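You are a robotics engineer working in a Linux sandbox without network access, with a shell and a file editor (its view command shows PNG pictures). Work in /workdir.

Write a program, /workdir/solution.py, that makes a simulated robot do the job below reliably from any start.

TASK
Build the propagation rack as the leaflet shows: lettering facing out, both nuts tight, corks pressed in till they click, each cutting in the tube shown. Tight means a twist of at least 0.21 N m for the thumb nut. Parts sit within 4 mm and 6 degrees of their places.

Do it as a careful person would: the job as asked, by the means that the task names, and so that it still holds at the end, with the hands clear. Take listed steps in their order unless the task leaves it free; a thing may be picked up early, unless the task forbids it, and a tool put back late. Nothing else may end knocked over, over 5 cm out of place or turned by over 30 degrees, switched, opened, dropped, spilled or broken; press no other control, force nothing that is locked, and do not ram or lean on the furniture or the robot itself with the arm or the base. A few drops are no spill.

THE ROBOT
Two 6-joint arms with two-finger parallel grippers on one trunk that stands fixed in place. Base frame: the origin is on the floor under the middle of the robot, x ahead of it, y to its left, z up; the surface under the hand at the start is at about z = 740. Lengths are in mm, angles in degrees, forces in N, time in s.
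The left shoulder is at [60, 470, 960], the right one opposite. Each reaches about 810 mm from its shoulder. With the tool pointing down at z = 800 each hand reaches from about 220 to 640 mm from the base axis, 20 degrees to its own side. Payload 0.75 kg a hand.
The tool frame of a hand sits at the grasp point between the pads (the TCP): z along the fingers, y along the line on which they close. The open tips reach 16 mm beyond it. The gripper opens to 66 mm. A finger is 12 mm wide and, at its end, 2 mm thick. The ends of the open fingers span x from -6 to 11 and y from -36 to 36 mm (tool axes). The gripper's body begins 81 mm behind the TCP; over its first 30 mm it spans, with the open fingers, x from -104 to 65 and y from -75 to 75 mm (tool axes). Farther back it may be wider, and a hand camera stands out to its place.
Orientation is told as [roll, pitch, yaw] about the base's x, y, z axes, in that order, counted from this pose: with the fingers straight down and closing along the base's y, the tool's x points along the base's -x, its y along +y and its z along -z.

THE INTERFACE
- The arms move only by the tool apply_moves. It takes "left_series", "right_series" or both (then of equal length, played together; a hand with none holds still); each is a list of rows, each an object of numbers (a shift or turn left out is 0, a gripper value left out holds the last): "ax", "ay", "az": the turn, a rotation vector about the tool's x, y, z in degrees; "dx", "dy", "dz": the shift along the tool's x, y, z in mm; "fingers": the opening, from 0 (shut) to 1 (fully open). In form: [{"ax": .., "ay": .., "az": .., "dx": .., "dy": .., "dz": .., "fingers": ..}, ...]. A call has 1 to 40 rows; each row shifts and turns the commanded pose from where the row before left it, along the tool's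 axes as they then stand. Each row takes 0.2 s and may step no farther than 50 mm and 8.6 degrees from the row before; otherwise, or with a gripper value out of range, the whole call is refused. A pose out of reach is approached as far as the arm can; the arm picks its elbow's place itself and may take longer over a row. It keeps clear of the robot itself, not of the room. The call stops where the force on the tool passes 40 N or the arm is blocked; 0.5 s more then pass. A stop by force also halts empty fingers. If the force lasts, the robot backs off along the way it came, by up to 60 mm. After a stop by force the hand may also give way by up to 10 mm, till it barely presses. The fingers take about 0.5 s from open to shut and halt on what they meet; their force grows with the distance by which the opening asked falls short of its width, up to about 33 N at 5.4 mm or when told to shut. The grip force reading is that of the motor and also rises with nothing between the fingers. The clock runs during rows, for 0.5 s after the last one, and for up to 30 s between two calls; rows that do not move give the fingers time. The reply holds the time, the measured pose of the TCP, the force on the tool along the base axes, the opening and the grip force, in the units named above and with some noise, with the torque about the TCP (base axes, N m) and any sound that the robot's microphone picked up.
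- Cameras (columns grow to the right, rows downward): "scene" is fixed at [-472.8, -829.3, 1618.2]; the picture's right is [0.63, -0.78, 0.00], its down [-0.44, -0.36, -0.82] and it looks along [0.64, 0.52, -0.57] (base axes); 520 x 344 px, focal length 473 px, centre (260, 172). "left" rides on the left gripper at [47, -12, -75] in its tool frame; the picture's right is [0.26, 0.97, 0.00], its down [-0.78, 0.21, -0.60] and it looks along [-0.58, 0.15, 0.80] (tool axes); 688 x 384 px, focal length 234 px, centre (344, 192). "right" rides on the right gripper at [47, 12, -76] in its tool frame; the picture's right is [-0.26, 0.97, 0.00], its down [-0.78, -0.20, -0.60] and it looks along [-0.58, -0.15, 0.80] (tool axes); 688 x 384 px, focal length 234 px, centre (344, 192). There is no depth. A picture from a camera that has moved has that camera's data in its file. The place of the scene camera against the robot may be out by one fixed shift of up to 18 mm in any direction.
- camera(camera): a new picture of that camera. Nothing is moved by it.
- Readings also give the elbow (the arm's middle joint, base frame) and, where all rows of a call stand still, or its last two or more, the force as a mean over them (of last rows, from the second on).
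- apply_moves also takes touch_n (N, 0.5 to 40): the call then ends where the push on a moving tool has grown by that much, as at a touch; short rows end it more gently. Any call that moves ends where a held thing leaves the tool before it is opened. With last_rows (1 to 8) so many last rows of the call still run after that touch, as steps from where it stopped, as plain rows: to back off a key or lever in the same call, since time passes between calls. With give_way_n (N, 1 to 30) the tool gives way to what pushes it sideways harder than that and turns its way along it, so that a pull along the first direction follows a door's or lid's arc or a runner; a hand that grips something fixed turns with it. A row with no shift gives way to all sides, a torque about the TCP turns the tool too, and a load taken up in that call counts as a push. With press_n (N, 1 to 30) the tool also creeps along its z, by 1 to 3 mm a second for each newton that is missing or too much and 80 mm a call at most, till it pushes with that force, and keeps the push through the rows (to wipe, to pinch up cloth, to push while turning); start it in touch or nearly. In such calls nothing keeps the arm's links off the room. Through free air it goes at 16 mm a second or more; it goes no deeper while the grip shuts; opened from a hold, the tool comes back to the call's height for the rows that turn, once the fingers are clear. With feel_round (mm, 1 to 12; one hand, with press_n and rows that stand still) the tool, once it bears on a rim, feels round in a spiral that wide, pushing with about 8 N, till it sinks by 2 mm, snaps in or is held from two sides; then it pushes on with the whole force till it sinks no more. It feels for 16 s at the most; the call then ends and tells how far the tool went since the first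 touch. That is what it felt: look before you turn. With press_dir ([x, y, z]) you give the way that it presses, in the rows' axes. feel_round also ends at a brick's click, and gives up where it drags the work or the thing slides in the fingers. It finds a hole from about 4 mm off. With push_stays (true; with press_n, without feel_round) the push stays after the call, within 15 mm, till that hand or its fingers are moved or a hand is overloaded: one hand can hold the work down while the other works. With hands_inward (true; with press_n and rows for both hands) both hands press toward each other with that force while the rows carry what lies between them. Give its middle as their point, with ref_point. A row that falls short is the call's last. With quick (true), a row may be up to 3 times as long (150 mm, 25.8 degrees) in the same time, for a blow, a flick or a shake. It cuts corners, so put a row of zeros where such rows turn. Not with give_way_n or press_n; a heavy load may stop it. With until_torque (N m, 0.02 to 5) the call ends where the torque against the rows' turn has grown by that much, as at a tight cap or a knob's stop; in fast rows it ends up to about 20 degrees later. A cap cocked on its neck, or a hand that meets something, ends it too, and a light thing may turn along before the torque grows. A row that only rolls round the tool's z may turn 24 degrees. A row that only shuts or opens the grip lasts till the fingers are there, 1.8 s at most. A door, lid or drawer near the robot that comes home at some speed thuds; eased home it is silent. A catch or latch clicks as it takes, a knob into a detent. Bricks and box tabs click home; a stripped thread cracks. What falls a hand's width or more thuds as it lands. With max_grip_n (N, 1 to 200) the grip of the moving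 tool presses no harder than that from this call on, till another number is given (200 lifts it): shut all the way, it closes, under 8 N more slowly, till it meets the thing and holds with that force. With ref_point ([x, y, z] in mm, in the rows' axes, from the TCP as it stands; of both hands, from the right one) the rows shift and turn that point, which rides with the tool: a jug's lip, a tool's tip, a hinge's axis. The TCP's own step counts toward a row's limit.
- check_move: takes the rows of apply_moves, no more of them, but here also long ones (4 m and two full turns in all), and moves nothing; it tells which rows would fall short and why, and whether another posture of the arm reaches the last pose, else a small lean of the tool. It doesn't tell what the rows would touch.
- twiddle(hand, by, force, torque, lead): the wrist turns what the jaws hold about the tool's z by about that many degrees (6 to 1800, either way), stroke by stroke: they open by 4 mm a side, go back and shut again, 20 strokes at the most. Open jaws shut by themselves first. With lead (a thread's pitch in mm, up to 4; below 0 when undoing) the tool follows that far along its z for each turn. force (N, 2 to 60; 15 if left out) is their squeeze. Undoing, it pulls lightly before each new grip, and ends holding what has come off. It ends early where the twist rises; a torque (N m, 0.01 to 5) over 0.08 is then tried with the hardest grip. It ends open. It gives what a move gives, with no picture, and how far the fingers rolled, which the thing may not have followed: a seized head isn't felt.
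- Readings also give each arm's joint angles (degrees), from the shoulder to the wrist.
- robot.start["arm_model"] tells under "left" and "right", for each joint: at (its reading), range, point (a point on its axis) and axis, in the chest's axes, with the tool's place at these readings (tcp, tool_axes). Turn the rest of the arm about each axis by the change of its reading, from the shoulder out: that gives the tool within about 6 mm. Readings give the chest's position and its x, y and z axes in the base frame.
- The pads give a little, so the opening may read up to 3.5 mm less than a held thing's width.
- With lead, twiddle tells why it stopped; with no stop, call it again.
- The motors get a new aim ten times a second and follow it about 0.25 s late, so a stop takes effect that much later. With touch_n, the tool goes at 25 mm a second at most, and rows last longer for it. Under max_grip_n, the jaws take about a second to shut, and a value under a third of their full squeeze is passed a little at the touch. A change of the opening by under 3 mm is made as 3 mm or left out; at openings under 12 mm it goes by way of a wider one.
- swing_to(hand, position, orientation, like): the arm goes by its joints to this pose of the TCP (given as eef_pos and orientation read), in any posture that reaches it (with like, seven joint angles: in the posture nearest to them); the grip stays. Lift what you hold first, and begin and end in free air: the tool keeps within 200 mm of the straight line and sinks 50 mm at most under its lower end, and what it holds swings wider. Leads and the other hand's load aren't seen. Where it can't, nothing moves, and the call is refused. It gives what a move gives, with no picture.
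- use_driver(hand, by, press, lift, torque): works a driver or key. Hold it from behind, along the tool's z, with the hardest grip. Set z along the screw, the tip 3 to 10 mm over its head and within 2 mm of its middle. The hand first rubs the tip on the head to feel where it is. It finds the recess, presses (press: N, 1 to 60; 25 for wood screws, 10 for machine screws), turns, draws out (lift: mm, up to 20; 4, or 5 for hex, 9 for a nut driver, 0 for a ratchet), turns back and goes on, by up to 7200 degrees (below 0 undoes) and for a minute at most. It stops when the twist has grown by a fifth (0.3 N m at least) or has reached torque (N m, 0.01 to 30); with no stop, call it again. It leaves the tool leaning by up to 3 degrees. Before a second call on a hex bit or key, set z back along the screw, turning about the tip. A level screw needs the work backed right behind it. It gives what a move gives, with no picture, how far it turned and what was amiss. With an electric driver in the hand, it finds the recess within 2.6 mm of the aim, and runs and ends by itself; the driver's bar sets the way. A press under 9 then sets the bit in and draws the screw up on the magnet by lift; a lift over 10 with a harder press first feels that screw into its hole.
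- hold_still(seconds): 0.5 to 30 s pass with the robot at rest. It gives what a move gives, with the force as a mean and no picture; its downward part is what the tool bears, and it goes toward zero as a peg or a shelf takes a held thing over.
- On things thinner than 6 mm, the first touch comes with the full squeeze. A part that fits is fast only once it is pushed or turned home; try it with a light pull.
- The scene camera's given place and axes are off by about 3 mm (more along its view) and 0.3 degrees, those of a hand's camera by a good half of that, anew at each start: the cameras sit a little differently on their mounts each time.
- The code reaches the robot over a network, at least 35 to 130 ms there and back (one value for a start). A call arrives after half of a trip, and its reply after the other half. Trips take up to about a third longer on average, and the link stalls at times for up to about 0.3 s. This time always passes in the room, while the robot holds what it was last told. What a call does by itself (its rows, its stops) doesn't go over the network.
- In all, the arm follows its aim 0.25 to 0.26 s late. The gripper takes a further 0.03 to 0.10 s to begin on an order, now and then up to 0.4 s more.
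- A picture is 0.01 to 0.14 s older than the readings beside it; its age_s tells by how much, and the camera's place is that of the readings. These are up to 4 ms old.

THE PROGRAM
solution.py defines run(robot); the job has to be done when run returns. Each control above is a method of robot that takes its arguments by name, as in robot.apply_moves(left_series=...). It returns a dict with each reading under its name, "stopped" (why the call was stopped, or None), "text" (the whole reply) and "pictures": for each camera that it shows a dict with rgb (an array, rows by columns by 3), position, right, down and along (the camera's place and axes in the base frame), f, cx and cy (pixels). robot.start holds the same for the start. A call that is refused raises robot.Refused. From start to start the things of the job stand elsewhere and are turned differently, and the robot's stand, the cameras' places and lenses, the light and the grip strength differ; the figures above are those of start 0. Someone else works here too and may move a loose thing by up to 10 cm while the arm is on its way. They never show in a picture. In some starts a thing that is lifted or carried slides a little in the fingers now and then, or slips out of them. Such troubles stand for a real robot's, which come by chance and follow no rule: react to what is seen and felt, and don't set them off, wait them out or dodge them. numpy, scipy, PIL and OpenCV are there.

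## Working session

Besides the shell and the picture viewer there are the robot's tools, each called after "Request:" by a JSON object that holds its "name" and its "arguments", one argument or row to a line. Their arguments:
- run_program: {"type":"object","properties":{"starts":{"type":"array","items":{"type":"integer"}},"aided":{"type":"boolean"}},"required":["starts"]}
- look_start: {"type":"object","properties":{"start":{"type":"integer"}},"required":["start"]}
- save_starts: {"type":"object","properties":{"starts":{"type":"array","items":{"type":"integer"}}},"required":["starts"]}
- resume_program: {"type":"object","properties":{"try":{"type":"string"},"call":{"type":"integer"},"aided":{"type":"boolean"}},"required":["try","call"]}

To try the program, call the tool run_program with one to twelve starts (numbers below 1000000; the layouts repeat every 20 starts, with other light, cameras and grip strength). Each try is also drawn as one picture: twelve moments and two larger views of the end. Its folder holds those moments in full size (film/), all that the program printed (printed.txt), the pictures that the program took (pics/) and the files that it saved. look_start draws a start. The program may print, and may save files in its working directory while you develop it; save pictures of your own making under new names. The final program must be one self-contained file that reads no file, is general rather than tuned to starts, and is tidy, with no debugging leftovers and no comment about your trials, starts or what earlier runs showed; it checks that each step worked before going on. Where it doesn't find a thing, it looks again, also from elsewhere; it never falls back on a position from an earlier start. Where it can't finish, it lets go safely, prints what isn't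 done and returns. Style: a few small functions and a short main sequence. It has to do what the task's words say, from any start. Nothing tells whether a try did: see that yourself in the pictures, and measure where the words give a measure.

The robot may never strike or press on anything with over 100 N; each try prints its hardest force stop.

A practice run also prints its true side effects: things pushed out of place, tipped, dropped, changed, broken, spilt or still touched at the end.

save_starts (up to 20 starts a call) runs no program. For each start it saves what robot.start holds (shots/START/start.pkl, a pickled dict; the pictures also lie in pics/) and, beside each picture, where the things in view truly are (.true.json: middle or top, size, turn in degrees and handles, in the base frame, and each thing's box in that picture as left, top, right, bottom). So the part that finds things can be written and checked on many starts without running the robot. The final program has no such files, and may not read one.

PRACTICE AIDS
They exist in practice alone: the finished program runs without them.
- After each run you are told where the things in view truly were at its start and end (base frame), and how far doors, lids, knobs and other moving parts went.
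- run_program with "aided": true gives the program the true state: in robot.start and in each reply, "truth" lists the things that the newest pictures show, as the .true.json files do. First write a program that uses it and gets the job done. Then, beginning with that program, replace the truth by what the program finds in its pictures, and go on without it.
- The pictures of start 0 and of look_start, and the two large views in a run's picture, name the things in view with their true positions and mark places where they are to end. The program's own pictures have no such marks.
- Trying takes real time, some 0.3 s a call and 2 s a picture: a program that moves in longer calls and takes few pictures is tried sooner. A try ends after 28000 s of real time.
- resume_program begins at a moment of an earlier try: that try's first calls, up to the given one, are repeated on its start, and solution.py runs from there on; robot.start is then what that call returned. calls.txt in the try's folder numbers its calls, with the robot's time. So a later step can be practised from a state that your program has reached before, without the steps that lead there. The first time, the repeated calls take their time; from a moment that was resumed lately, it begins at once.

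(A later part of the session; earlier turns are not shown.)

View /workdir/runs/002_start0/film.png

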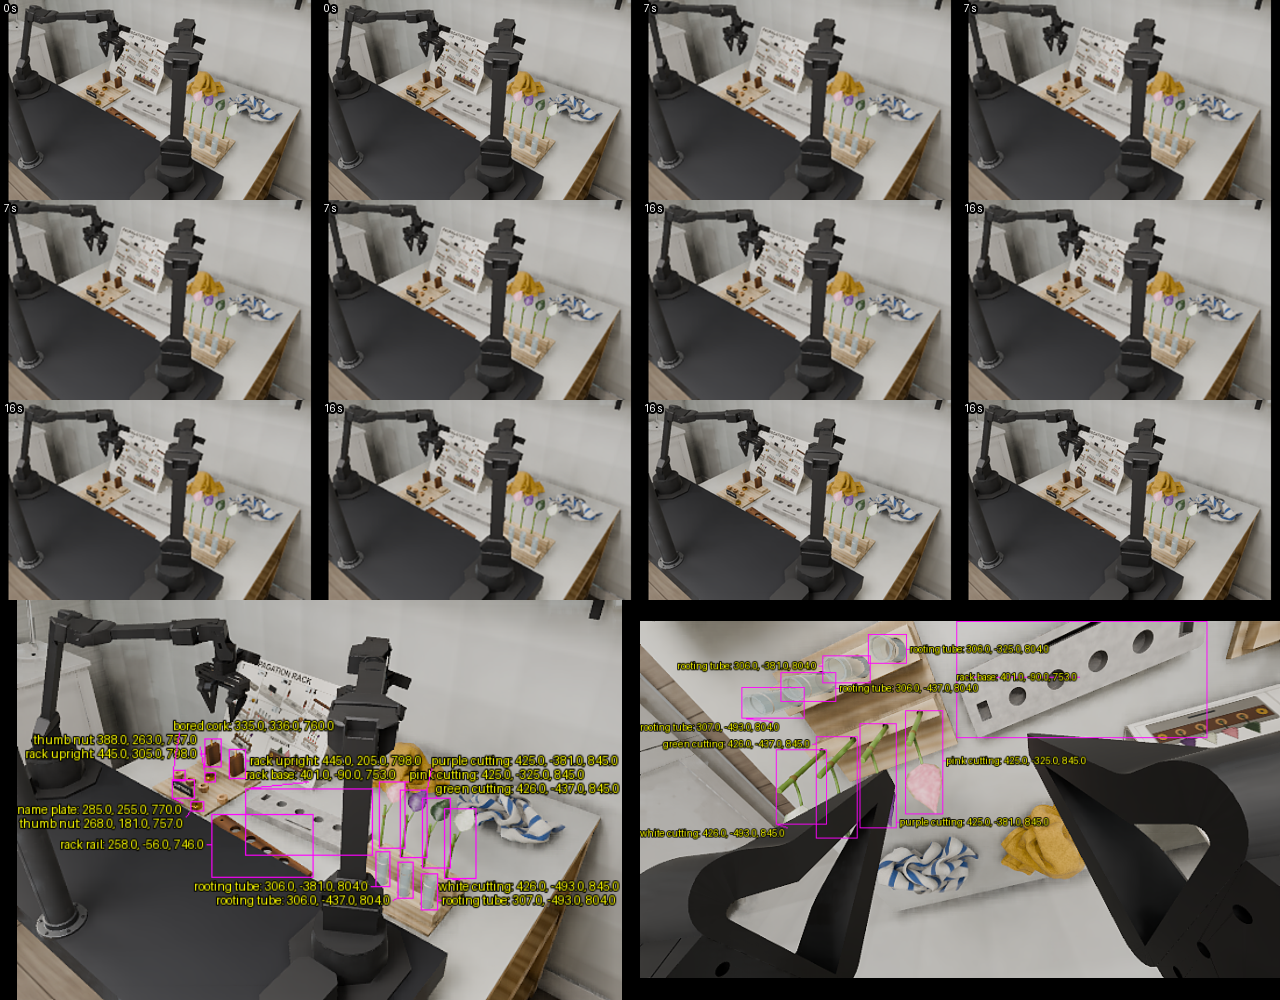

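```bash
mkdir -p /workdir/dev; cd /workdir; cat > dev/lib0.py <<'E'
import numpy as np, pickle, time
from scipy.spatial.transform import Rotation as Rot
DOWN=np.diag([-1.,1,-1])
def rpy2R(o): return Rot.from_euler('xyz',o,degrees=True).as_matrix()@DOWN
def rv(v): return Rot.from_rotvec(np.asarray(v,float),degrees=True).as_matrix()
def vr(R): return Rot.from_matrix(R).as_rotvec(degrees=True)
def ori(yaw=0,pitch=0,roll=0,spin=0):
    return rv([0,0,yaw])@rv([0,-pitch,0])@rv([roll,0,0])@DOWN@rv([0,0,spin])
class Arm:
    def __init__(s,robot,h,log):
        s.r=robot; s.h=h; s.log=log; s.last=robot.start
        s.p,s.R=s.meas()
    def meas(s): return np.array(s.last[s.h+'_eef_pos']),rpy2R(s.last[s.h+'_orientation'])
    def rows(s,p,R,step=40,astep=7):
        d=np.asarray(p,float)-s.p; w=vr(s.R.T@R)
        n=max(1,int(np.ceil(max(np.linalg.norm(d)/step,np.linalg.norm(w)/astep))))
        out=[]
        for i in range(n):
            t=s.R.T@d/n
            out.append(dict(dx=t[0],dy=t[1],dz=t[2],ax=w[0]/n,ay=w[1]/n,az=w[2]/n))
            s.R=s.R@rv(w/n)
        s.p=np.asarray(p,float)
        return [{k:float(v) for k,v in r.items()} for r in out]
    def send(s,rows,**k):
        for i in range(0,len(rows),40):
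            s.last=s.r.apply_moves(**{s.h+'_series':rows[i:i+40]},**k)
            s.log.append(dict(kind='move',h=s.h,cmd=(s.p.copy(),s.R.copy()),rep={a:b for a,b in s.last.items() if a not in('text','pictures','truth')}))
            if s.last['stopped']: print('STOPPED',s.last['stopped']); break
        return s.last
    def go(s,p,R=None,fingers=None,step=40,astep=7,still=0,**k):
        rows=s.rows(p,s.R if R is None else R,step,astep)+[{} for _ in range(still)]
        if fingers is not None: rows[0]['fingers']=fingers
        return s.send(rows,**k)
    def show(s,tag=''):
        p,R=s.meas()
        print(tag,s.h,'t',s.last['time'],'p',p,'err',(p-s.p).round(1),vr(R@s.R.T).round(1),'F',s.last[s.h+'_contact_force'],'q',s.last[s.h+'_joint angles'],'w',s.last[s.h+'_gripper_width'],s.last[s.h+'_gripper_force'])
    def pic(s,tag='',cam=None):
        r=s.r.camera(camera=cam or s.h)
        s.log.append(dict(kind='pic',tag=tag,h=s.h,cam=cam or s.h,pic=r['pictures'][cam or s.h],truth=r.get('truth'),rep={a:b for a,b in s.last.items() if a not in('text','pictures','truth')}))
        return r['pictures'][cam or s.h]
E
cat > solution.py <<'E'
import sys; sys.path.insert(0,'/workdir/dev')
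from lib0 import *
def run(robot):
    log=[]
    L=Arm(robot,'left',log); R=Arm(robot,'right',log)
    try:
        L.go([330,200,950],ori()); L.show('go')
        for i in range(3): L.send([{}]); L.show('zero')
        for i in range(8): L.go(L.p+[1.5,0,0]); L.show('+x')
        for i in range(8): L.go(L.p+[-1.5,0,0]); L.show('-x')
        for i in range(8): L.go(L.p+[0,0,-1.5]); L.show('-z')
        for i in range(8): L.go(L.p+[0,0,1.5]); L.show('+z')
        for p,o in [([290,255,900],ori()),([340,255,880],ori()),([400,255,900],ori()),([230,255,830],ori(0,30)),([380,255,830],ori(0,30)),([380,180,850],ori(90,20)),([400,330,860],ori(-90,30)),([300,330,830],ori(-90,30)),
            ([480,200,950],ori(0,20)),([330,60,880],ori()),([360,20,830],ori(-20,10)),([240,60,830],ori(-10,0)),([330,100,900],ori(-60,10)),([330,200,1000],ori())]:
            L.go([*L.p[:2],max(L.p[2],920)]); L.go([*p[:2],max(p[2],920)],o); L.go(p,o,still=2); L.show(); L.pic()
        for p,o in [([280,-400,1000],ori()),([270,-400,920],ori(0,20)),([380,-400,1000],ori(0,0)),([330,-200,900],ori()),([330,-100,900],ori()),([300,-100,860],ori(0,20)),([240,-180,830],ori(0,0)),([380,-200,830],ori(30,10)),([400,-200,900],ori(90,10)),([380,-240,950],ori(-60,20))]:
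            R.go([*R.p[:2],max(R.p[2],1000)]); R.go([*p[:2],max(p[2],1000)],o); R.go(p,o,still=2); R.show(); R.pic()
    finally:
        pickle.dump(log,open('log.pkl','wb'))
E
```

```text
(no output)
```

Request:
{"name": "run_program", "arguments": {
  "starts": [0],
  "aided": true
}}

```text
start 0: the program ran to its end; ended at 140 s after 132 calls; force stops 0; side effects: none; picture: runs/003_start0/film.png
truly, at the start (base frame, mm): rack base middle [401.0, -90.0, 753.0], turned -86.0 degrees; rack rail middle [258.0, -56.0, 746.0], turned -96.0 degrees; name plate middle [285.0, 255.0, 770.0], turned -90.0 degrees; rack upright middle [445.0, 305.0, 798.0], turned -90.0 degrees; rack upright middle [445.0, 205.0, 798.0], turned -90.0 degrees; rooting tube middle [306.0, -325.0, 804.0], turned -90.0 degrees; green cutting middle [426.0, -437.0, 845.0], turned -90.0 degrees; rooting tube middle [306.0, -381.0, 804.0], turned -90.0 degrees; pink cutting middle [425.0, -325.0, 845.0], turned -90.0 degrees; rooting tube middle [306.0, -437.0, 804.0], turned -90.0 degrees; white cutting middle [426.0, -493.0, 845.0], turned -90.0 degrees; rooting tube middle [307.0, -493.0, 804.0], turned -90.0 degrees; purple cutting middle [425.0, -381.0, 845.0], turned -90.0 degrees; thumb nut middle [388.0, 263.0, 757.0], turned -88.0 degrees; thumb nut middle [268.0, 181.0, 757.0], turned -69.0 degrees; bored cork middle [335.0, 336.0, 760.0], turned -90.0 degrees
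truly, at the end (base frame, mm): rack base middle [401.0, -90.0, 753.0], turned -86.0 degrees; rack rail middle [258.0, -56.0, 746.0], turned -96.0 degrees; name plate middle [285.0, 255.0, 770.0], turned -90.0 degrees; rack upright middle [445.0, 305.0, 798.0], turned -90.0 degrees; rack upright middle [445.0, 205.0, 798.0], turned -90.0 degrees; rooting tube middle [306.0, -325.0, 804.0], turned -90.0 degrees; green cutting middle [426.0, -437.0, 845.0], turned -90.0 degrees; rooting tube middle [306.0, -381.0, 804.0], turned -90.0 degrees; pink cutting middle [425.0, -325.0, 845.0], turned -90.0 degrees; rooting tube middle [306.0, -437.0, 804.0], turned -90.0 degrees; white cutting middle [426.0, -493.0, 845.0], turned -90.0 degrees; rooting tube middle [307.0, -493.0, 804.0], turned -90.0 degrees; purple cutting middle [425.0, -381.0, 845.0], turned -90.0 degrees; thumb nut middle [388.0, 263.0, 757.0], turned -88.0 degrees; thumb nut middle [268.0, 181.0, 757.0], turned -69.0 degrees; bored cork middle [335.0, 336.0, 760.0], turned -90.0 degrees
326.1 836.5] err [ 4.  -3.9  6.5] [-1.  -0.7  0.5] F [1.5, 1.7, 5.2] q [9.7, 3.2, 0.0, 142.6, 51.8, 40.0, -122.5] w 66.0 0.0
 left t 71.3 p [477.5 202.7 949.4] err [-2.5  2.7 -0.6] [-0.2  0.4  0.1] F [-7.7, 8.4, -1.6] q [37.3, 18.9, 0.0, 87.9, -13.7, 58.1, 43.2] w 66.0 0.0
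 left t 75.2 p [333.6  59.4 887.4] err [ 3.6 -0.6  7.4] [-0.7 -0.6 -0.2] F [1.6, -1.7, 3.6] q [56.3, 31.3, 0.0, 77.8, 0.0, 70.0, 56.1] w 66.0 0.1
 left t 79.1 p [363.5  20.7 835.6] err [3.5 0.7 5.6] [-0.5 -0.6  0.1] F [1.7, -0.1, 2.4] q [58.3, 39.7, 0.0, 74.0, -7.6, 58.0, 42.0] w 66.0 0.0
 left t 83.7 p [245.3  56.8 835.3] err [ 5.3 -3.2  5.3] [-0.5 -0.7  0.1] F [1.0, 0.1, 3.4] q [66.1, 28.7, 0.0, 93.5, -0.5, 57.2, 56.4] w 66.0 0.2
 left t 88.4 p [330.2  96.8 904.9] err [ 0.2 -3.2  4.9] [-0.8 -0.7  0.2] F [0.2, -1.7, 4.7] q [53.7, 18.2, 0.0, 96.5, 1.2, 54.4, -6.8] w 66.0 0.1
 left t 92.9 p [328.8 199.6 994.5] err [-1.2 -0.4 -5.5] [ 0.6  0.8 -0.5] F [0.1, 0.2, -4.0] q [45.1, 6.0, 0.0, 95.1, 0.2, 79.9, 44.5] w 66.0 0.0
 right t 96.7 p [ 280.9 -397.7  997.9] err [ 0.9  2.3 -2.1] [ 0.3 -0.1  0. ] F [5.2, 3.5, 1.4] q [17.9, -22.9, 0.0, 124.8, 0.3, 78.0, 17.8] w 66.0 0.1
 right t 100.2 p [ 271.4 -399.5  922.7] err [1.4 0.5 2.7] [ 0.5 -0.7 -0. ] F [1.7, -1.5, 3.6] q [26.1, -32.5, 0.0, 149.3, -12.2, 44.9, 33.5] w 66.0 0.0
 right t 103.7 p [ 377.1 -399.7  997.2] err [-2.9  0.3 -2.8] [0.4 0.3 0.1] F [-7.7, -1.2, -3.0] q [12.2, -5.0, 0.0, 107.9, 0.4, 77.3, 12.0] w 66.0 0.0
 right t 108.1 p [ 333.1 -198.8  906. ] err [3.1 1.2 6. ] [ 0.4 -0.5 -0.1] F [1.6, 1.1, 3.6] q [44.8, 11.1, 0.0, 106.2, 0.0, 62.2, 44.9] w 66.0 0.0
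 right t 112.2 p [ 333.2 -103.1  904.5] err [ 3.2 -3.1  4.5] [ 0.2 -0.4  0. ] F [2.4, 2.1, 3.1] q [53.4, 23.8, 0.0, 87.0, -0.2, 68.9, 53.4] w 66.0 0.2
 right t 116.5 p [303.7 -97.2 864.3] err [3.7 2.8 4.3] [ 0.2 -0.4 -0.1] F [0.5, 1.0, 3.3] q [64.9, 20.8, 0.0, 103.2, -24.3, 49.6, 79.9] w 66.0 0.0
 right t 121.3 p [ 242.  -176.3  833.3] err [2.  3.7 3.3] [ 0.5 -0.9  0.1] F [0.3, 1.3, 3.3] q [58.5, 12.8, 0.0, 120.6, -0.6, 45.8, 58.8] w 66.0 0.0
 right t 126.6 p [ 380.6 -197.6  836.6] err [0.6 2.4 6.6] [ 0.2 -0.5  0.4] F [0.8, 0.3, 3.7] q [41.3, 19.0, 0.0, 110.6, -3.2, 40.1, 13.2] w 66.0 0.0
 right t 132.6 p [ 401.3 -200.9  904.8] err [ 1.3 -0.9  4.8] [ 0.3 -0.6  0.3] F [2.2, 1.4, 2.6] q [34.5, 16.3, 0.0, 99.3, 9.5, 58.4, -60.4] w 66.0 0.0
 right t 140.3 p [ 383.4 -238.1  952.8] err [3.4 1.9 2.8] [ 0.3 -0.5  0. ] F [2.2, 0.2, 4.2] q [45.2, 12.9, 0.0, 96.2, -19.9, 76.6, 110.9] w 66.0 0.2
```

```bash
cd /workdir; head -36 runs/003_start0/printed.txt | cut -c1-150; cat > dev/sheet.py <<'E'
import sys,cv2,numpy as np,glob
def sheet(ims,out,cols=2,scale=1.0,labels=None):
    ims=[cv2.resize(np.ascontiguousarray(i),None,fx=scale,fy=scale,interpolation=cv2.INTER_CUBIC if scale>1 else cv2.INTER_AREA) for i in ims]
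    h=max(i.shape[0] for i in ims); w=max(i.shape[1] for i in ims)
    rows=(len(ims)+cols-1)//cols
    S=np.zeros((rows*h,cols*w,3),np.uint8)
    for k,i in enumerate(ims):
        y,x=k//cols*h,k%cols*w
        S[y:y+i.shape[0],x:x+i.shape[1]]=i
        cv2.putText(S,str(labels[k] if labels else k),(x+4,y+16),0,0.5,(0,0,255),1,cv2.LINE_AA)
    cv2.imwrite(out,S)
if __name__=='__main__':
    out,cols,scale=sys.argv[1],int(sys.argv[2]),float(sys.argv[3])
    fs=sys.argv[4:]
    sheet([cv2.imread(f) for f in fs],out,cols,scale,[f.split('/')[-1][:-4] for f in fs])
E
ls runs/003_start0/pics/*left.png | tail -n +2 | head -8 | xargs python3 dev/sheet.py v/a.png 2 1.2;  ls runs/003_start0/pics/*right.png | tail -n +2 | head -8 | xargs python3 dev/sheet.py v/b.png 2 1.2
```

```text
go left t 1.2 p [331.  195.2 948.3] err [ 1.  -4.8 -1.7] [0.3 0.4 0.1] F [6.6, -8.4, 0.1] q [45.3, 8.8, 0.0, 100.6, 0.1, 71.2, 45.4] w 66.0 0.0
zero left t 2.0 p [330.6 195.5 947.9] err [ 0.6 -4.5 -2.1] [0.2 0.3 0.1] F [5.9, -6.5, 0.6] q [45.3, 8.6, 0.0, 100.9, 0.2, 70.9, 45.3] w 66.0 0.0
zero left t 2.8 p [330.5 195.6 947.8] err [ 0.5 -4.4 -2.2] [0.2 0.3 0.1] F [5.1, -6.4, 0.3] q [45.3, 8.6, 0.0, 100.9, 0.2, 70.9, 45.3] w 66.0 0.1
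zero left t 3.6 p [330.5 195.6 947.8] err [ 0.5 -4.4 -2.2] [0.2 0.3 0.1] F [6.1, -6.2, -0.9] q [45.3, 8.6, 0.0, 100.9, 0.2, 70.9, 45.3] w 66.0 0.0
+x left t 4.4 p [330.7 196.2 947.9] err [-0.8 -3.8 -2.1] [ 0.2  0.4 -0. ] F [2.7, -4.6, -1.6] q [45.3, 8.6, 0.0, 100.9, 0.2, 70.9, 45.1] w 66.0 0.0
+x left t 5.2 p [331.5 197.7 948. ] err [-1.5 -2.3 -2. ] [ 0.2  0.4 -0. ] F [0.8, -0.3, -2.0] q [45.0, 8.6, 0.0, 100.9, 0.2, 71.0, 44.9] w 66.0 0.0
+x left t 6.1 p [332.2 198.3 948.1] err [-2.3 -1.7 -1.9] [ 0.2  0.4 -0. ] F [-1.8, -0.2, -0.9] q [44.8, 8.5, 0.0, 100.9, 0.2, 71.1, 44.7] w 66.0 0.1
+x left t 6.9 p [332.4 198.4 948.2] err [-3.6 -1.6 -1.8] [ 0.2  0.4 -0. ] F [-4.1, 2.4, -2.3] q [44.8, 8.5, 0.0, 100.9, 0.2, 71.1, 44.7] w 66.0 0.1
+x left t 7.7 p [333.9 198.7 949.1] err [-3.6 -1.3 -0.9] [ 0.1  0.3 -0. ] F [-5.6, 4.5, -2.1] q [44.6, 8.5, 0.0, 100.7, 0.2, 71.1, 44.5] w 66.0 0.1
+x left t 8.5 p [335.4 200.1 949.9] err [-3.6  0.1 -0.1] [ 0.1  0.3 -0.1] F [-6.1, 4.3, -2.9] q [44.3, 8.5, 0.0, 100.6, 0.2, 71.2, 44.2] w 66.0 0.1
+x left t 9.3 p [337.  199.7 951. ] err [-3.5 -0.3  1. ] [ 0.   0.2 -0.1] F [-6.9, 5.9, -1.1] q [44.2, 8.5, 0.0, 100.3, 0.2, 71.3, 44.0] w 66.0 0.2
+x left t 10.1 p [338.1 200.  951.5] err [-3.9  0.   1.5] [-0.1  0.2 -0.1] F [-7.3, 5.7, -2.3] q [44.1, 8.6, 0.0, 100.1, 0.2, 71.4, 43.9] w 66.0 0.2
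-x left t 10.9 p [338.2 199.9 951.6] err [-2.3 -0.1  1.6] [-0.1  0.1 -0.1] F [-5.9, 4.3, -1.5] q [44.1, 8.7, 0.0, 100.1, 0.2, 71.4, 43.9] w 66.0 0.0
-x left t 11.7 p [338.3 199.8 951.7] err [-0.7 -0.2  1.7] [-0.1  0.1 -0.1] F [-2.6, 2.1, -1.0] q [44.1, 8.7, 0.0, 100.0, 0.2, 71.4, 43.9] w 66.0 0.1
-x left t 12.5 p [338.4 199.6 951.7] err [ 0.9 -0.4  1.7] [-0.1  0.1 -0.1] F [1.4, -0.3, 0.4] q [44.1, 8.7, 0.0, 100.0, 0.2, 71.3, 43.9] w 66.0 0.0
-x left t 13.3 p [338.3 199.4 950.8] err [ 2.3 -0.6  0.8] [-0.2  0.  -0.1] F [5.5, -4.1, 2.1] q [44.1, 8.7, 0.0, 100.2, 0.2, 71.0, 43.9] w 66.0 0.1
-x left t 14.1 p [337.8 200.2 949.5] err [ 3.3  0.2 -0.5] [-0.1  0.2  0. ] F [5.5, -4.3, 0.9] q [44.1, 8.7, 0.0, 100.5, 0.2, 71.0, 44.0] w 66.0 0.1
-x left t 14.9 p [336.3 199.4 948.8] err [ 3.3 -0.6 -1.2] [-0.   0.2  0.1] F [7.4, -5.7, 1.8] q [44.3, 8.7, 0.0, 100.6, 0.2, 70.9, 44.3] w 66.0 0.0
-x left t 15.8 p [335.  198.3 948.5] err [ 3.5 -1.7 -1.5] [-0.   0.2  0.1] F [6.6, -5.8, 0.6] q [44.6, 8.7, 0.0, 100.7, 0.2, 70.9, 44.6] w 66.0 0.0
-x left t 16.6 p [333.1 199.5 947.4] err [ 3.1 -0.5 -2.6] [0.2 0.4 0.1] F [8.7, -5.9, 0.0] q [44.6, 8.5, 0.0, 101.2, 0.2, 70.8, 44.7] w 66.0 0.2
-z left t 17.4 p [332.7 199.6 946.6] err [ 2.7 -0.4 -1.9] [0.1 0.4 0.1] F [7.0, -6.7, 0.6] q [44.6, 8.5, 0.0, 101.4, 0.2, 70.5, 44.7] w 66.0 0.0
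-z left t 18.2 p [332.8 199.5 946.3] err [ 2.8 -0.5 -0.7] [0.1 0.3 0.1] F [5.7, -6.3, 0.2] q [44.7, 8.5, 0.0, 101.5, 0.2, 70.4, 44.7] w 66.0 0.0
-z left t 19.0 p [332.8 199.5 945.5] err [ 2.8 -0.5  0. ] [-0.   0.2  0.1] F [6.2, -5.6, 1.4] q [44.7, 8.4, 0.0, 101.6, 0.2, 70.1, 44.7] w 66.0 0.0
-z left t 19.8 p [332.1 200.  943.5] err [ 2.1  0.  -0.5] [-0.   0.2  0.1] F [7.4, -5.0, 1.9] q [44.7, 8.4, 0.0, 102.0, 0.2, 69.8, 44.7] w 66.0 0.1
-z left t 20.6 p [332.2 199.9 943.4] err [ 2.2 -0.1  0.9] [-0.   0.2  0.1] F [4.7, -4.4, 1.1] q [44.7, 8.4, 0.0, 102.0, 0.2, 69.7, 44.7] w 66.0 0.0
-z left t 21.4 p [332.6 199.5 943.3] err [ 2.6 -0.5  2.3] [-0.1  0.1  0.1] F [4.9, -4.6, 2.1] q [44.7, 8.4, 0.0, 102.0, 0.2, 69.5, 44.7] w 66.0 0.0
-z left t 22.2 p [332.6 199.6 942.3] err [ 2.6 -0.4  2.8] [-0.2 -0.   0.1] F [4.1, -4.1, 2.1] q [44.7, 8.4, 0.0, 102.3, 0.2, 69.1, 44.7] w 66.0 0.1
-z left t 23.1 p [332.9 199.3 942. ] err [ 2.9 -0.7  4. ] [-0.4 -0.1  0.1] F [2.4, -1.9, 1.7] q [44.7, 8.4, 0.0, 102.4, 0.2, 68.9, 44.7] w 66.0 0.1
+z left t 23.9 p [332.8 199.3 941.9] err [ 2.8 -0.7  2.4] [-0.3 -0.1  0.1] F [2.3, -2.3, 0.9] q [44.7, 8.4, 0.0, 102.4, 0.2, 68.9, 44.7] w 66.0 0.0
+z left t 24.7 p [332.1 199.9 941.8] err [ 2.1 -0.1  0.8] [-0.2  0.1  0.1] F [2.7, -1.2, -0.4] q [44.7, 8.4, 0.0, 102.4, 0.2, 69.1, 44.7] w 66.0 0.0
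+z left t 25.5 p [331.6 200.3 941.7] err [ 1.6  0.3 -0.8] [-0.   0.2  0.1] F [1.8, -1.4, 0.0] q [44.7, 8.4, 0.0, 102.4, 0.2, 69.3, 44.7] w 66.0 0.1
+z left t 26.3 p [330.7 201.2 941.5] err [ 0.7  1.2 -2.5] [0.2 0.5 0.1] F [0.6, 1.0, -3.4] q [44.7, 8.4, 0.0, 102.4, 0.2, 69.7, 44.7] w 66.0 0.1
+z left t 27.1 p [330.4 201.5 941.7] err [ 0.4  1.5 -3.8] [0.3 0.6 0.1] F [3.4, -1.7, -3.1] q [44.7, 8.4, 0.0, 102.4, 0.2, 69.8, 44.7] w 66.0 0.0
+z left t 27.9 p [329.9 201.8 941.9] err [-0.1  1.8 -5.1] [0.4 0.7 0.1] F [3.0, -2.8, -2.7] q [44.7, 8.4, 0.0, 102.4, 0.2, 70.0, 44.7] w 66.0 0.0
+z left t 28.7 p [329.3 202.7 942.1] err [-0.7  2.7 -6.4] [0.6 0.8 0.1] F [-0.9, 2.2, -4.8] q [44.7, 8.3, 0.0, 102.4, 0.2, 70.3, 44.7] w 66.0 0.0
+z left t 29.5 p [328.9 202.4 942.8] err [-1.1  2.4 -7.2] [0.7 0.9 0.1] F [0.0, 0.7, -5.9] q [44.7, 8.3, 0.0, 102.3, 0.2, 70.5, 44.7] w 66.0 0.1
```

View /workdir/v/a.png

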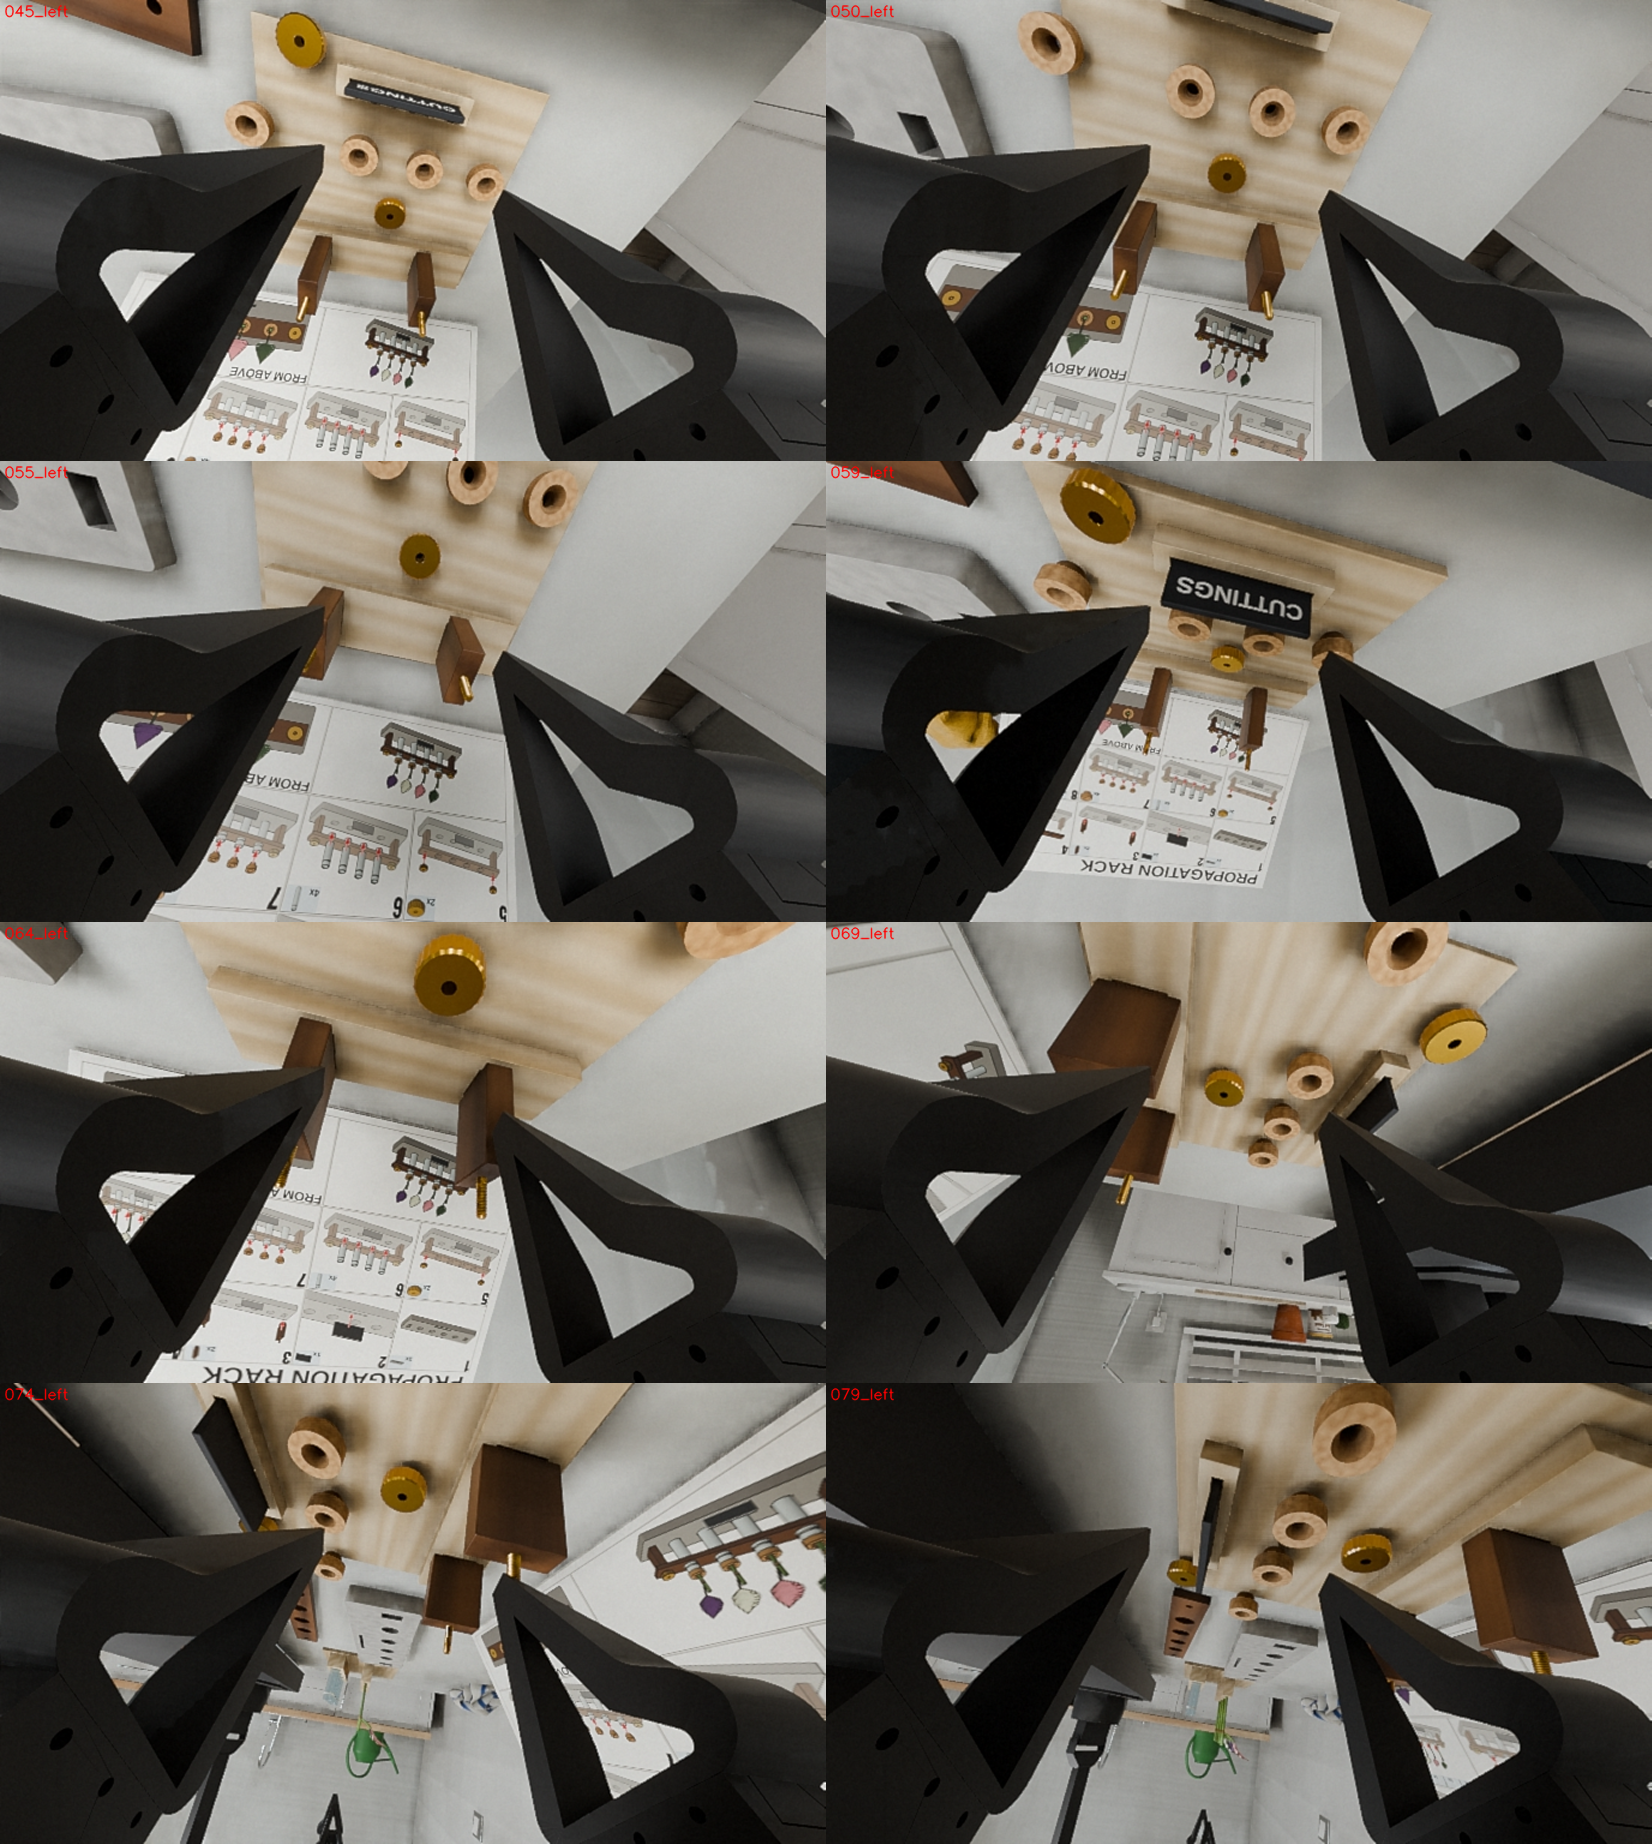

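View /workdir/v/b.png

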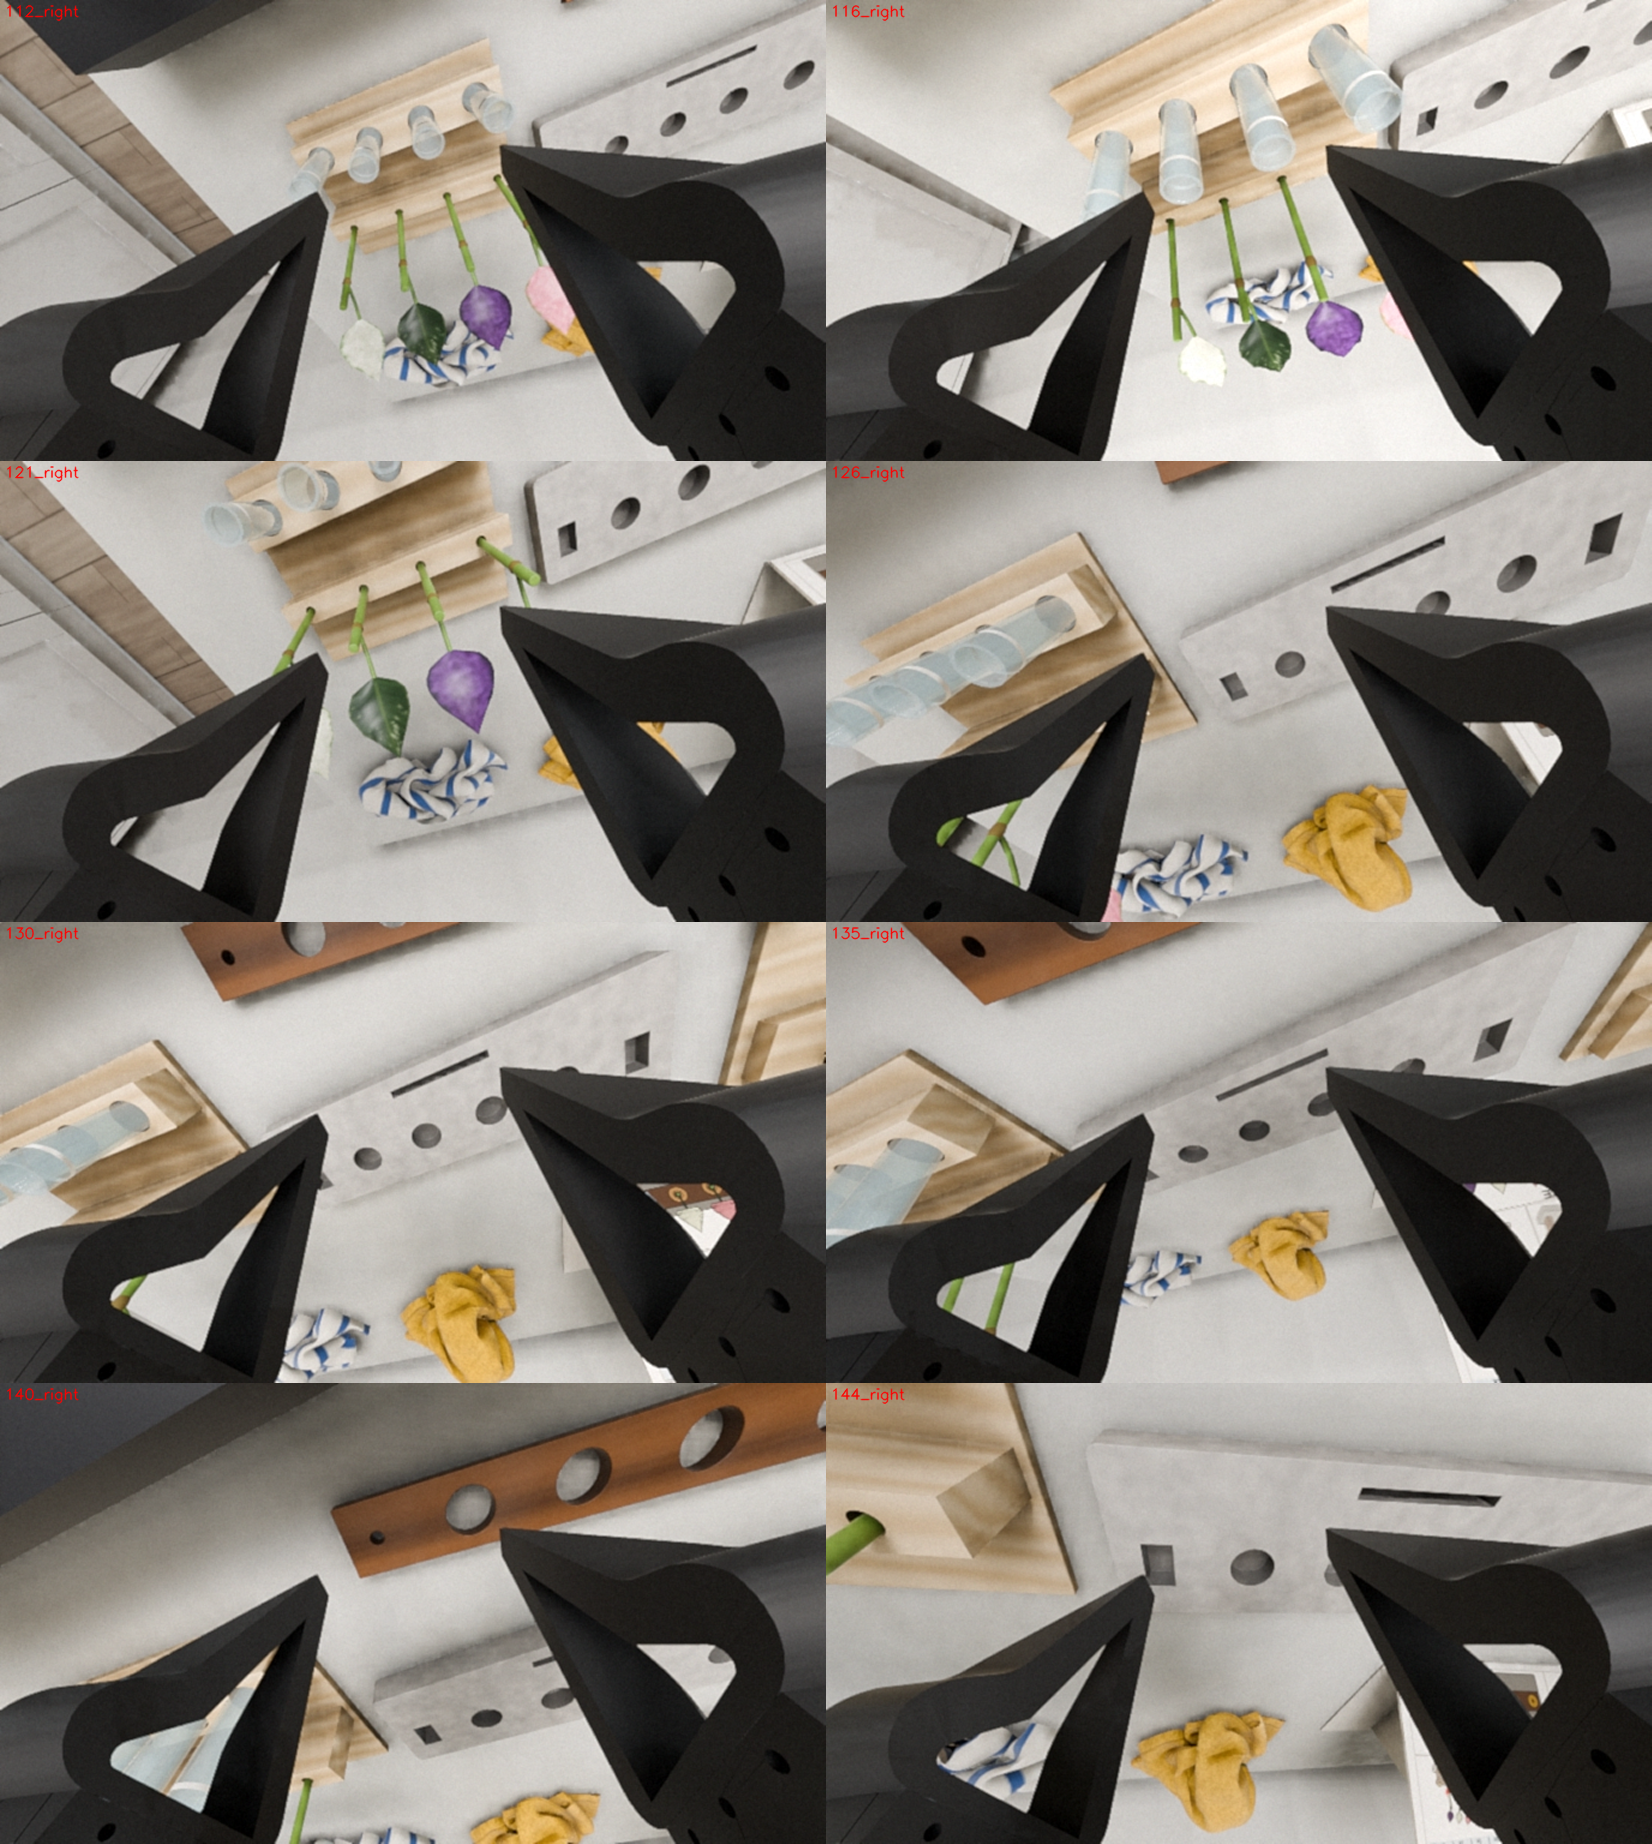

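```bash
cd /workdir; cat > dev/kin0.py <<'E'
import numpy as np
from lib0 import *
def Rz(a):
    c,s=np.cos(np.radians(a)),np.sin(np.radians(a)); return np.array([[c,-s,0],[s,c,0],[0,0,1.]])
def Ry(a):
    c,s=np.cos(np.radians(a)),np.sin(np.radians(a)); return np.array([[c,0,s],[0,1.,0],[-s,0,c]])
def fk(h,q,g=(60,300,300,200,60,470,960)):
    s=-1 if h=='left' else 1
    R=Rz(s*q[0])@Ry(q[1]); p=np.array([g[4],-s*g[5],g[6]])+R@[g[0],0,g[1]]
    R=R@Ry(q[2]); p=p+R@[0,0,g[2]]
    R=R@Rz(s*q[3])@Ry(q[4]); p=p+R@[0,0,g[3]]
    return p,R@Rz(s*q[5])
def q6(rep,h):
    q=rep[h+'_joint angles']; return np.array(q[:2]+q[3:])
E
cat > /tmp/a.py <<'E'
import sys; sys.path.insert(0,'/workdir/dev')
from kin0 import *
import cv2
from scipy.optimize import least_squares
log=pickle.load(open('runs/003_start0/log.pkl','rb'))
M=[l for l in log if l['kind']=='move']
def res(g): return np.concatenate([fk(l['h'],q6(l['rep'],l['h']),g)[0]-l['rep'][l['h']+'_eef_pos'] for l in M])
r=least_squares(res,[60,300,300,200,60,470,960.]); print(r.x, r.fun.std())
print(np.array([vr(fk(l['h'],q6(l['rep'],l['h']))[1]@rpy2R(l['rep'][l['h']+'_orientation']).T) for l in M]).std(0))
for h in('left','right'):
    A=[]
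    for l in log:
        if l['kind']=='pic' and l['h']==h:
            p=np.array(l['rep'][h+'_eef_pos']);R=rpy2R(l['rep'][h+'_orientation']);c=l['pic']
            A.append(np.r_[R.T@(c['position']-p),R.T@c['right'],R.T@c['down'],R.T@c['along']])
    print(np.mean(A,0).round(4),np.std(A,0).round(4))
from sheet import sheet
def rect(c,z,x0,x1,y0,y1,s):
    X,Y=np.meshgrid(np.arange(x1,x0,-1/s),np.arange(y1,y0,-1/s),indexing='ij')
    P=np.stack([X,Y,X*0+z],-1)-c['position']
    d=P@c['along'];u=c['f']*(P@c['right'])/d+c['cx']-.5;v=c['f']*(P@c['down'])/d+c['cy']-.5
    return cv2.remap(c['rgb'][:,:,::-1].copy(),u.astype('f4'),v.astype('f4'),cv2.INTER_CUBIC)
P=[l for l in log if l['kind']=='pic']
ims=[rect(P[i]['pic'],767,330,480,-290,110,2) for i in (10,11,12,17,18,21)]
sheet(ims,'v/a.png',2)
E
python3 /tmp/a.py
```

```text
[ 59.4841795  300.03442793 300.00275865 199.61357765  60.10162828
 469.94884671 959.81179421] 0.24165441226843432
[0.05726332 0.05459462 0.0571712 ]
[ 4.66173e+01 -1.27069e+01 -7.52017e+01  2.57300e-01  9.66300e-01
 -1.00000e-04 -7.75800e-01  2.06600e-01 -5.96200e-01 -5.76200e-01
  1.53500e-01  8.02800e-01] [3.292e-01 4.769e-01 1.750e-01 6.000e-04 2.000e-04 8.000e-04 4.000e-04
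 7.000e-04 5.000e-04 5.000e-04 8.000e-04 4.000e-04]
[ 4.57925e+01  1.33474e+01 -7.53392e+01 -2.54700e-01  9.67000e-01
  2.00000e-04 -7.76600e-01 -2.04400e-01 -5.96000e-01 -5.76300e-01
 -1.51900e-01  8.03000e-01] [5.605e-01 8.700e-01 3.020e-01 5.000e-04 1.000e-04 7.000e-04 3.000e-04
 5.000e-04 3.000e-04 3.000e-04 7.000e-04 2.000e-04]
```

View /workdir/v/a.png

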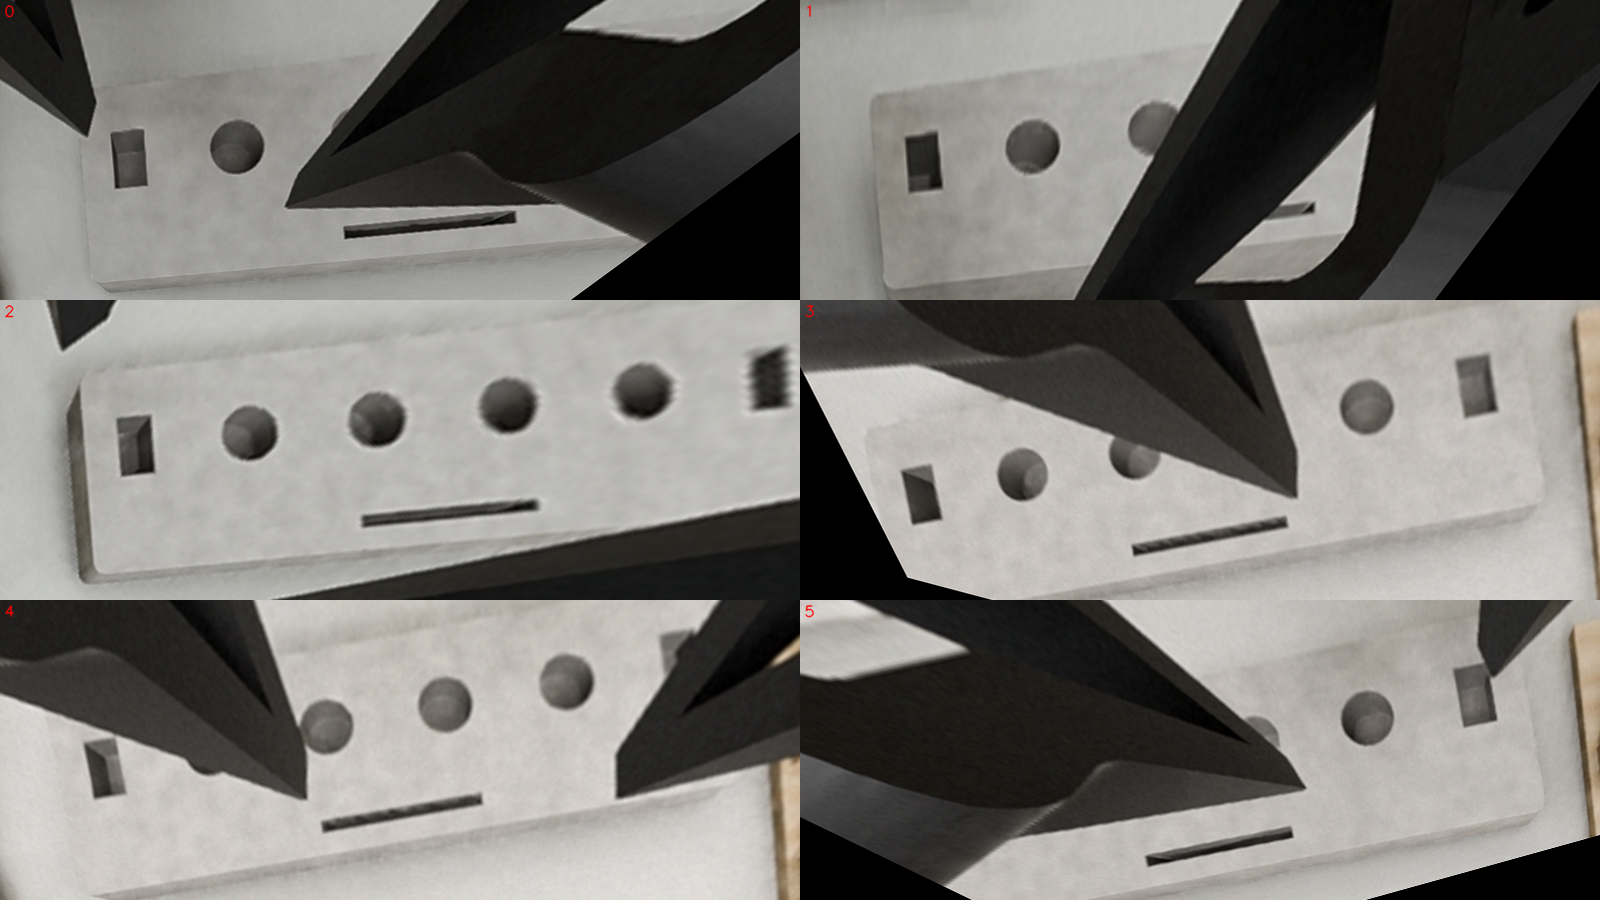

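```bash
cd /workdir; cat > dev/boxfit.py <<'E'
from kin0 import *
from scipy.optimize import least_squares
import itertools
C=np.array(list(itertools.product([-.5,.5],repeat=3)))
def corners(t): return (C*t['size'])@Rz(t['yaw']).T+t['centre']
def campose(c):
    R=np.array([c['right'],c['down'],c['along']]).T
    U,_,V=np.linalg.svd(R); return np.array(c['position']),U@V
def boxres(truth,p,R,f=233.8):
    out=[]
    for t in truth:
        if 'box' not in t or t['tilt']>1: continue
        P=(corners(t)-p)@R
        if P[:,2].min()<20: continue
        uv=P[:,:2]/P[:,2:]*f+[344,192]
        b=np.r_[uv.min(0),uv.max(0)]
        ok=np.array([t['box'][0]>0,t['box'][1]>0,t['box'][2]<687,t['box'][3]<383])
        out.append(((b-t['box'])*ok,t['name'],ok))
    return out
def fit(l):
    p,R=campose(l['pic'])
    def res(x): return np.r_[np.concatenate([r[0] for r in boxres(l['truth'],p+x[:3],rv(x[3:])@R)]),x*.01]
    r=least_squares(res,np.zeros(6),loss='soft_l1')
    return p+r.x[:3],rv(r.x[3:])@R,r
if __name__=='__main__':
    log=pickle.load(open('runs/003_start0/log.pkl','rb'))
    for i,l in enumerate([l for l in log if l['kind']=='pic']):
        try: p,R,r=fit(l)
        except Exception as e: print(i,'x');continue
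        print(i,r.x.round(1),r.fun.std().round(2),len(r.fun))
        if i in(0,14):
            for a in boxres(l['truth'],p,R): print('   ',a[1],a[0].round(1))
E
PYTHONPATH=dev python3 dev/boxfit.py
```

```text
0 x
1 x
2 x
3 x
4 x
5 x
6 x
7 x
8 x
9 x
10 x
11 x
12 x
13 x
14 x
15 x
16 x
17 x
18 x
19 x
20 x
21 x
22 x
23 x
```

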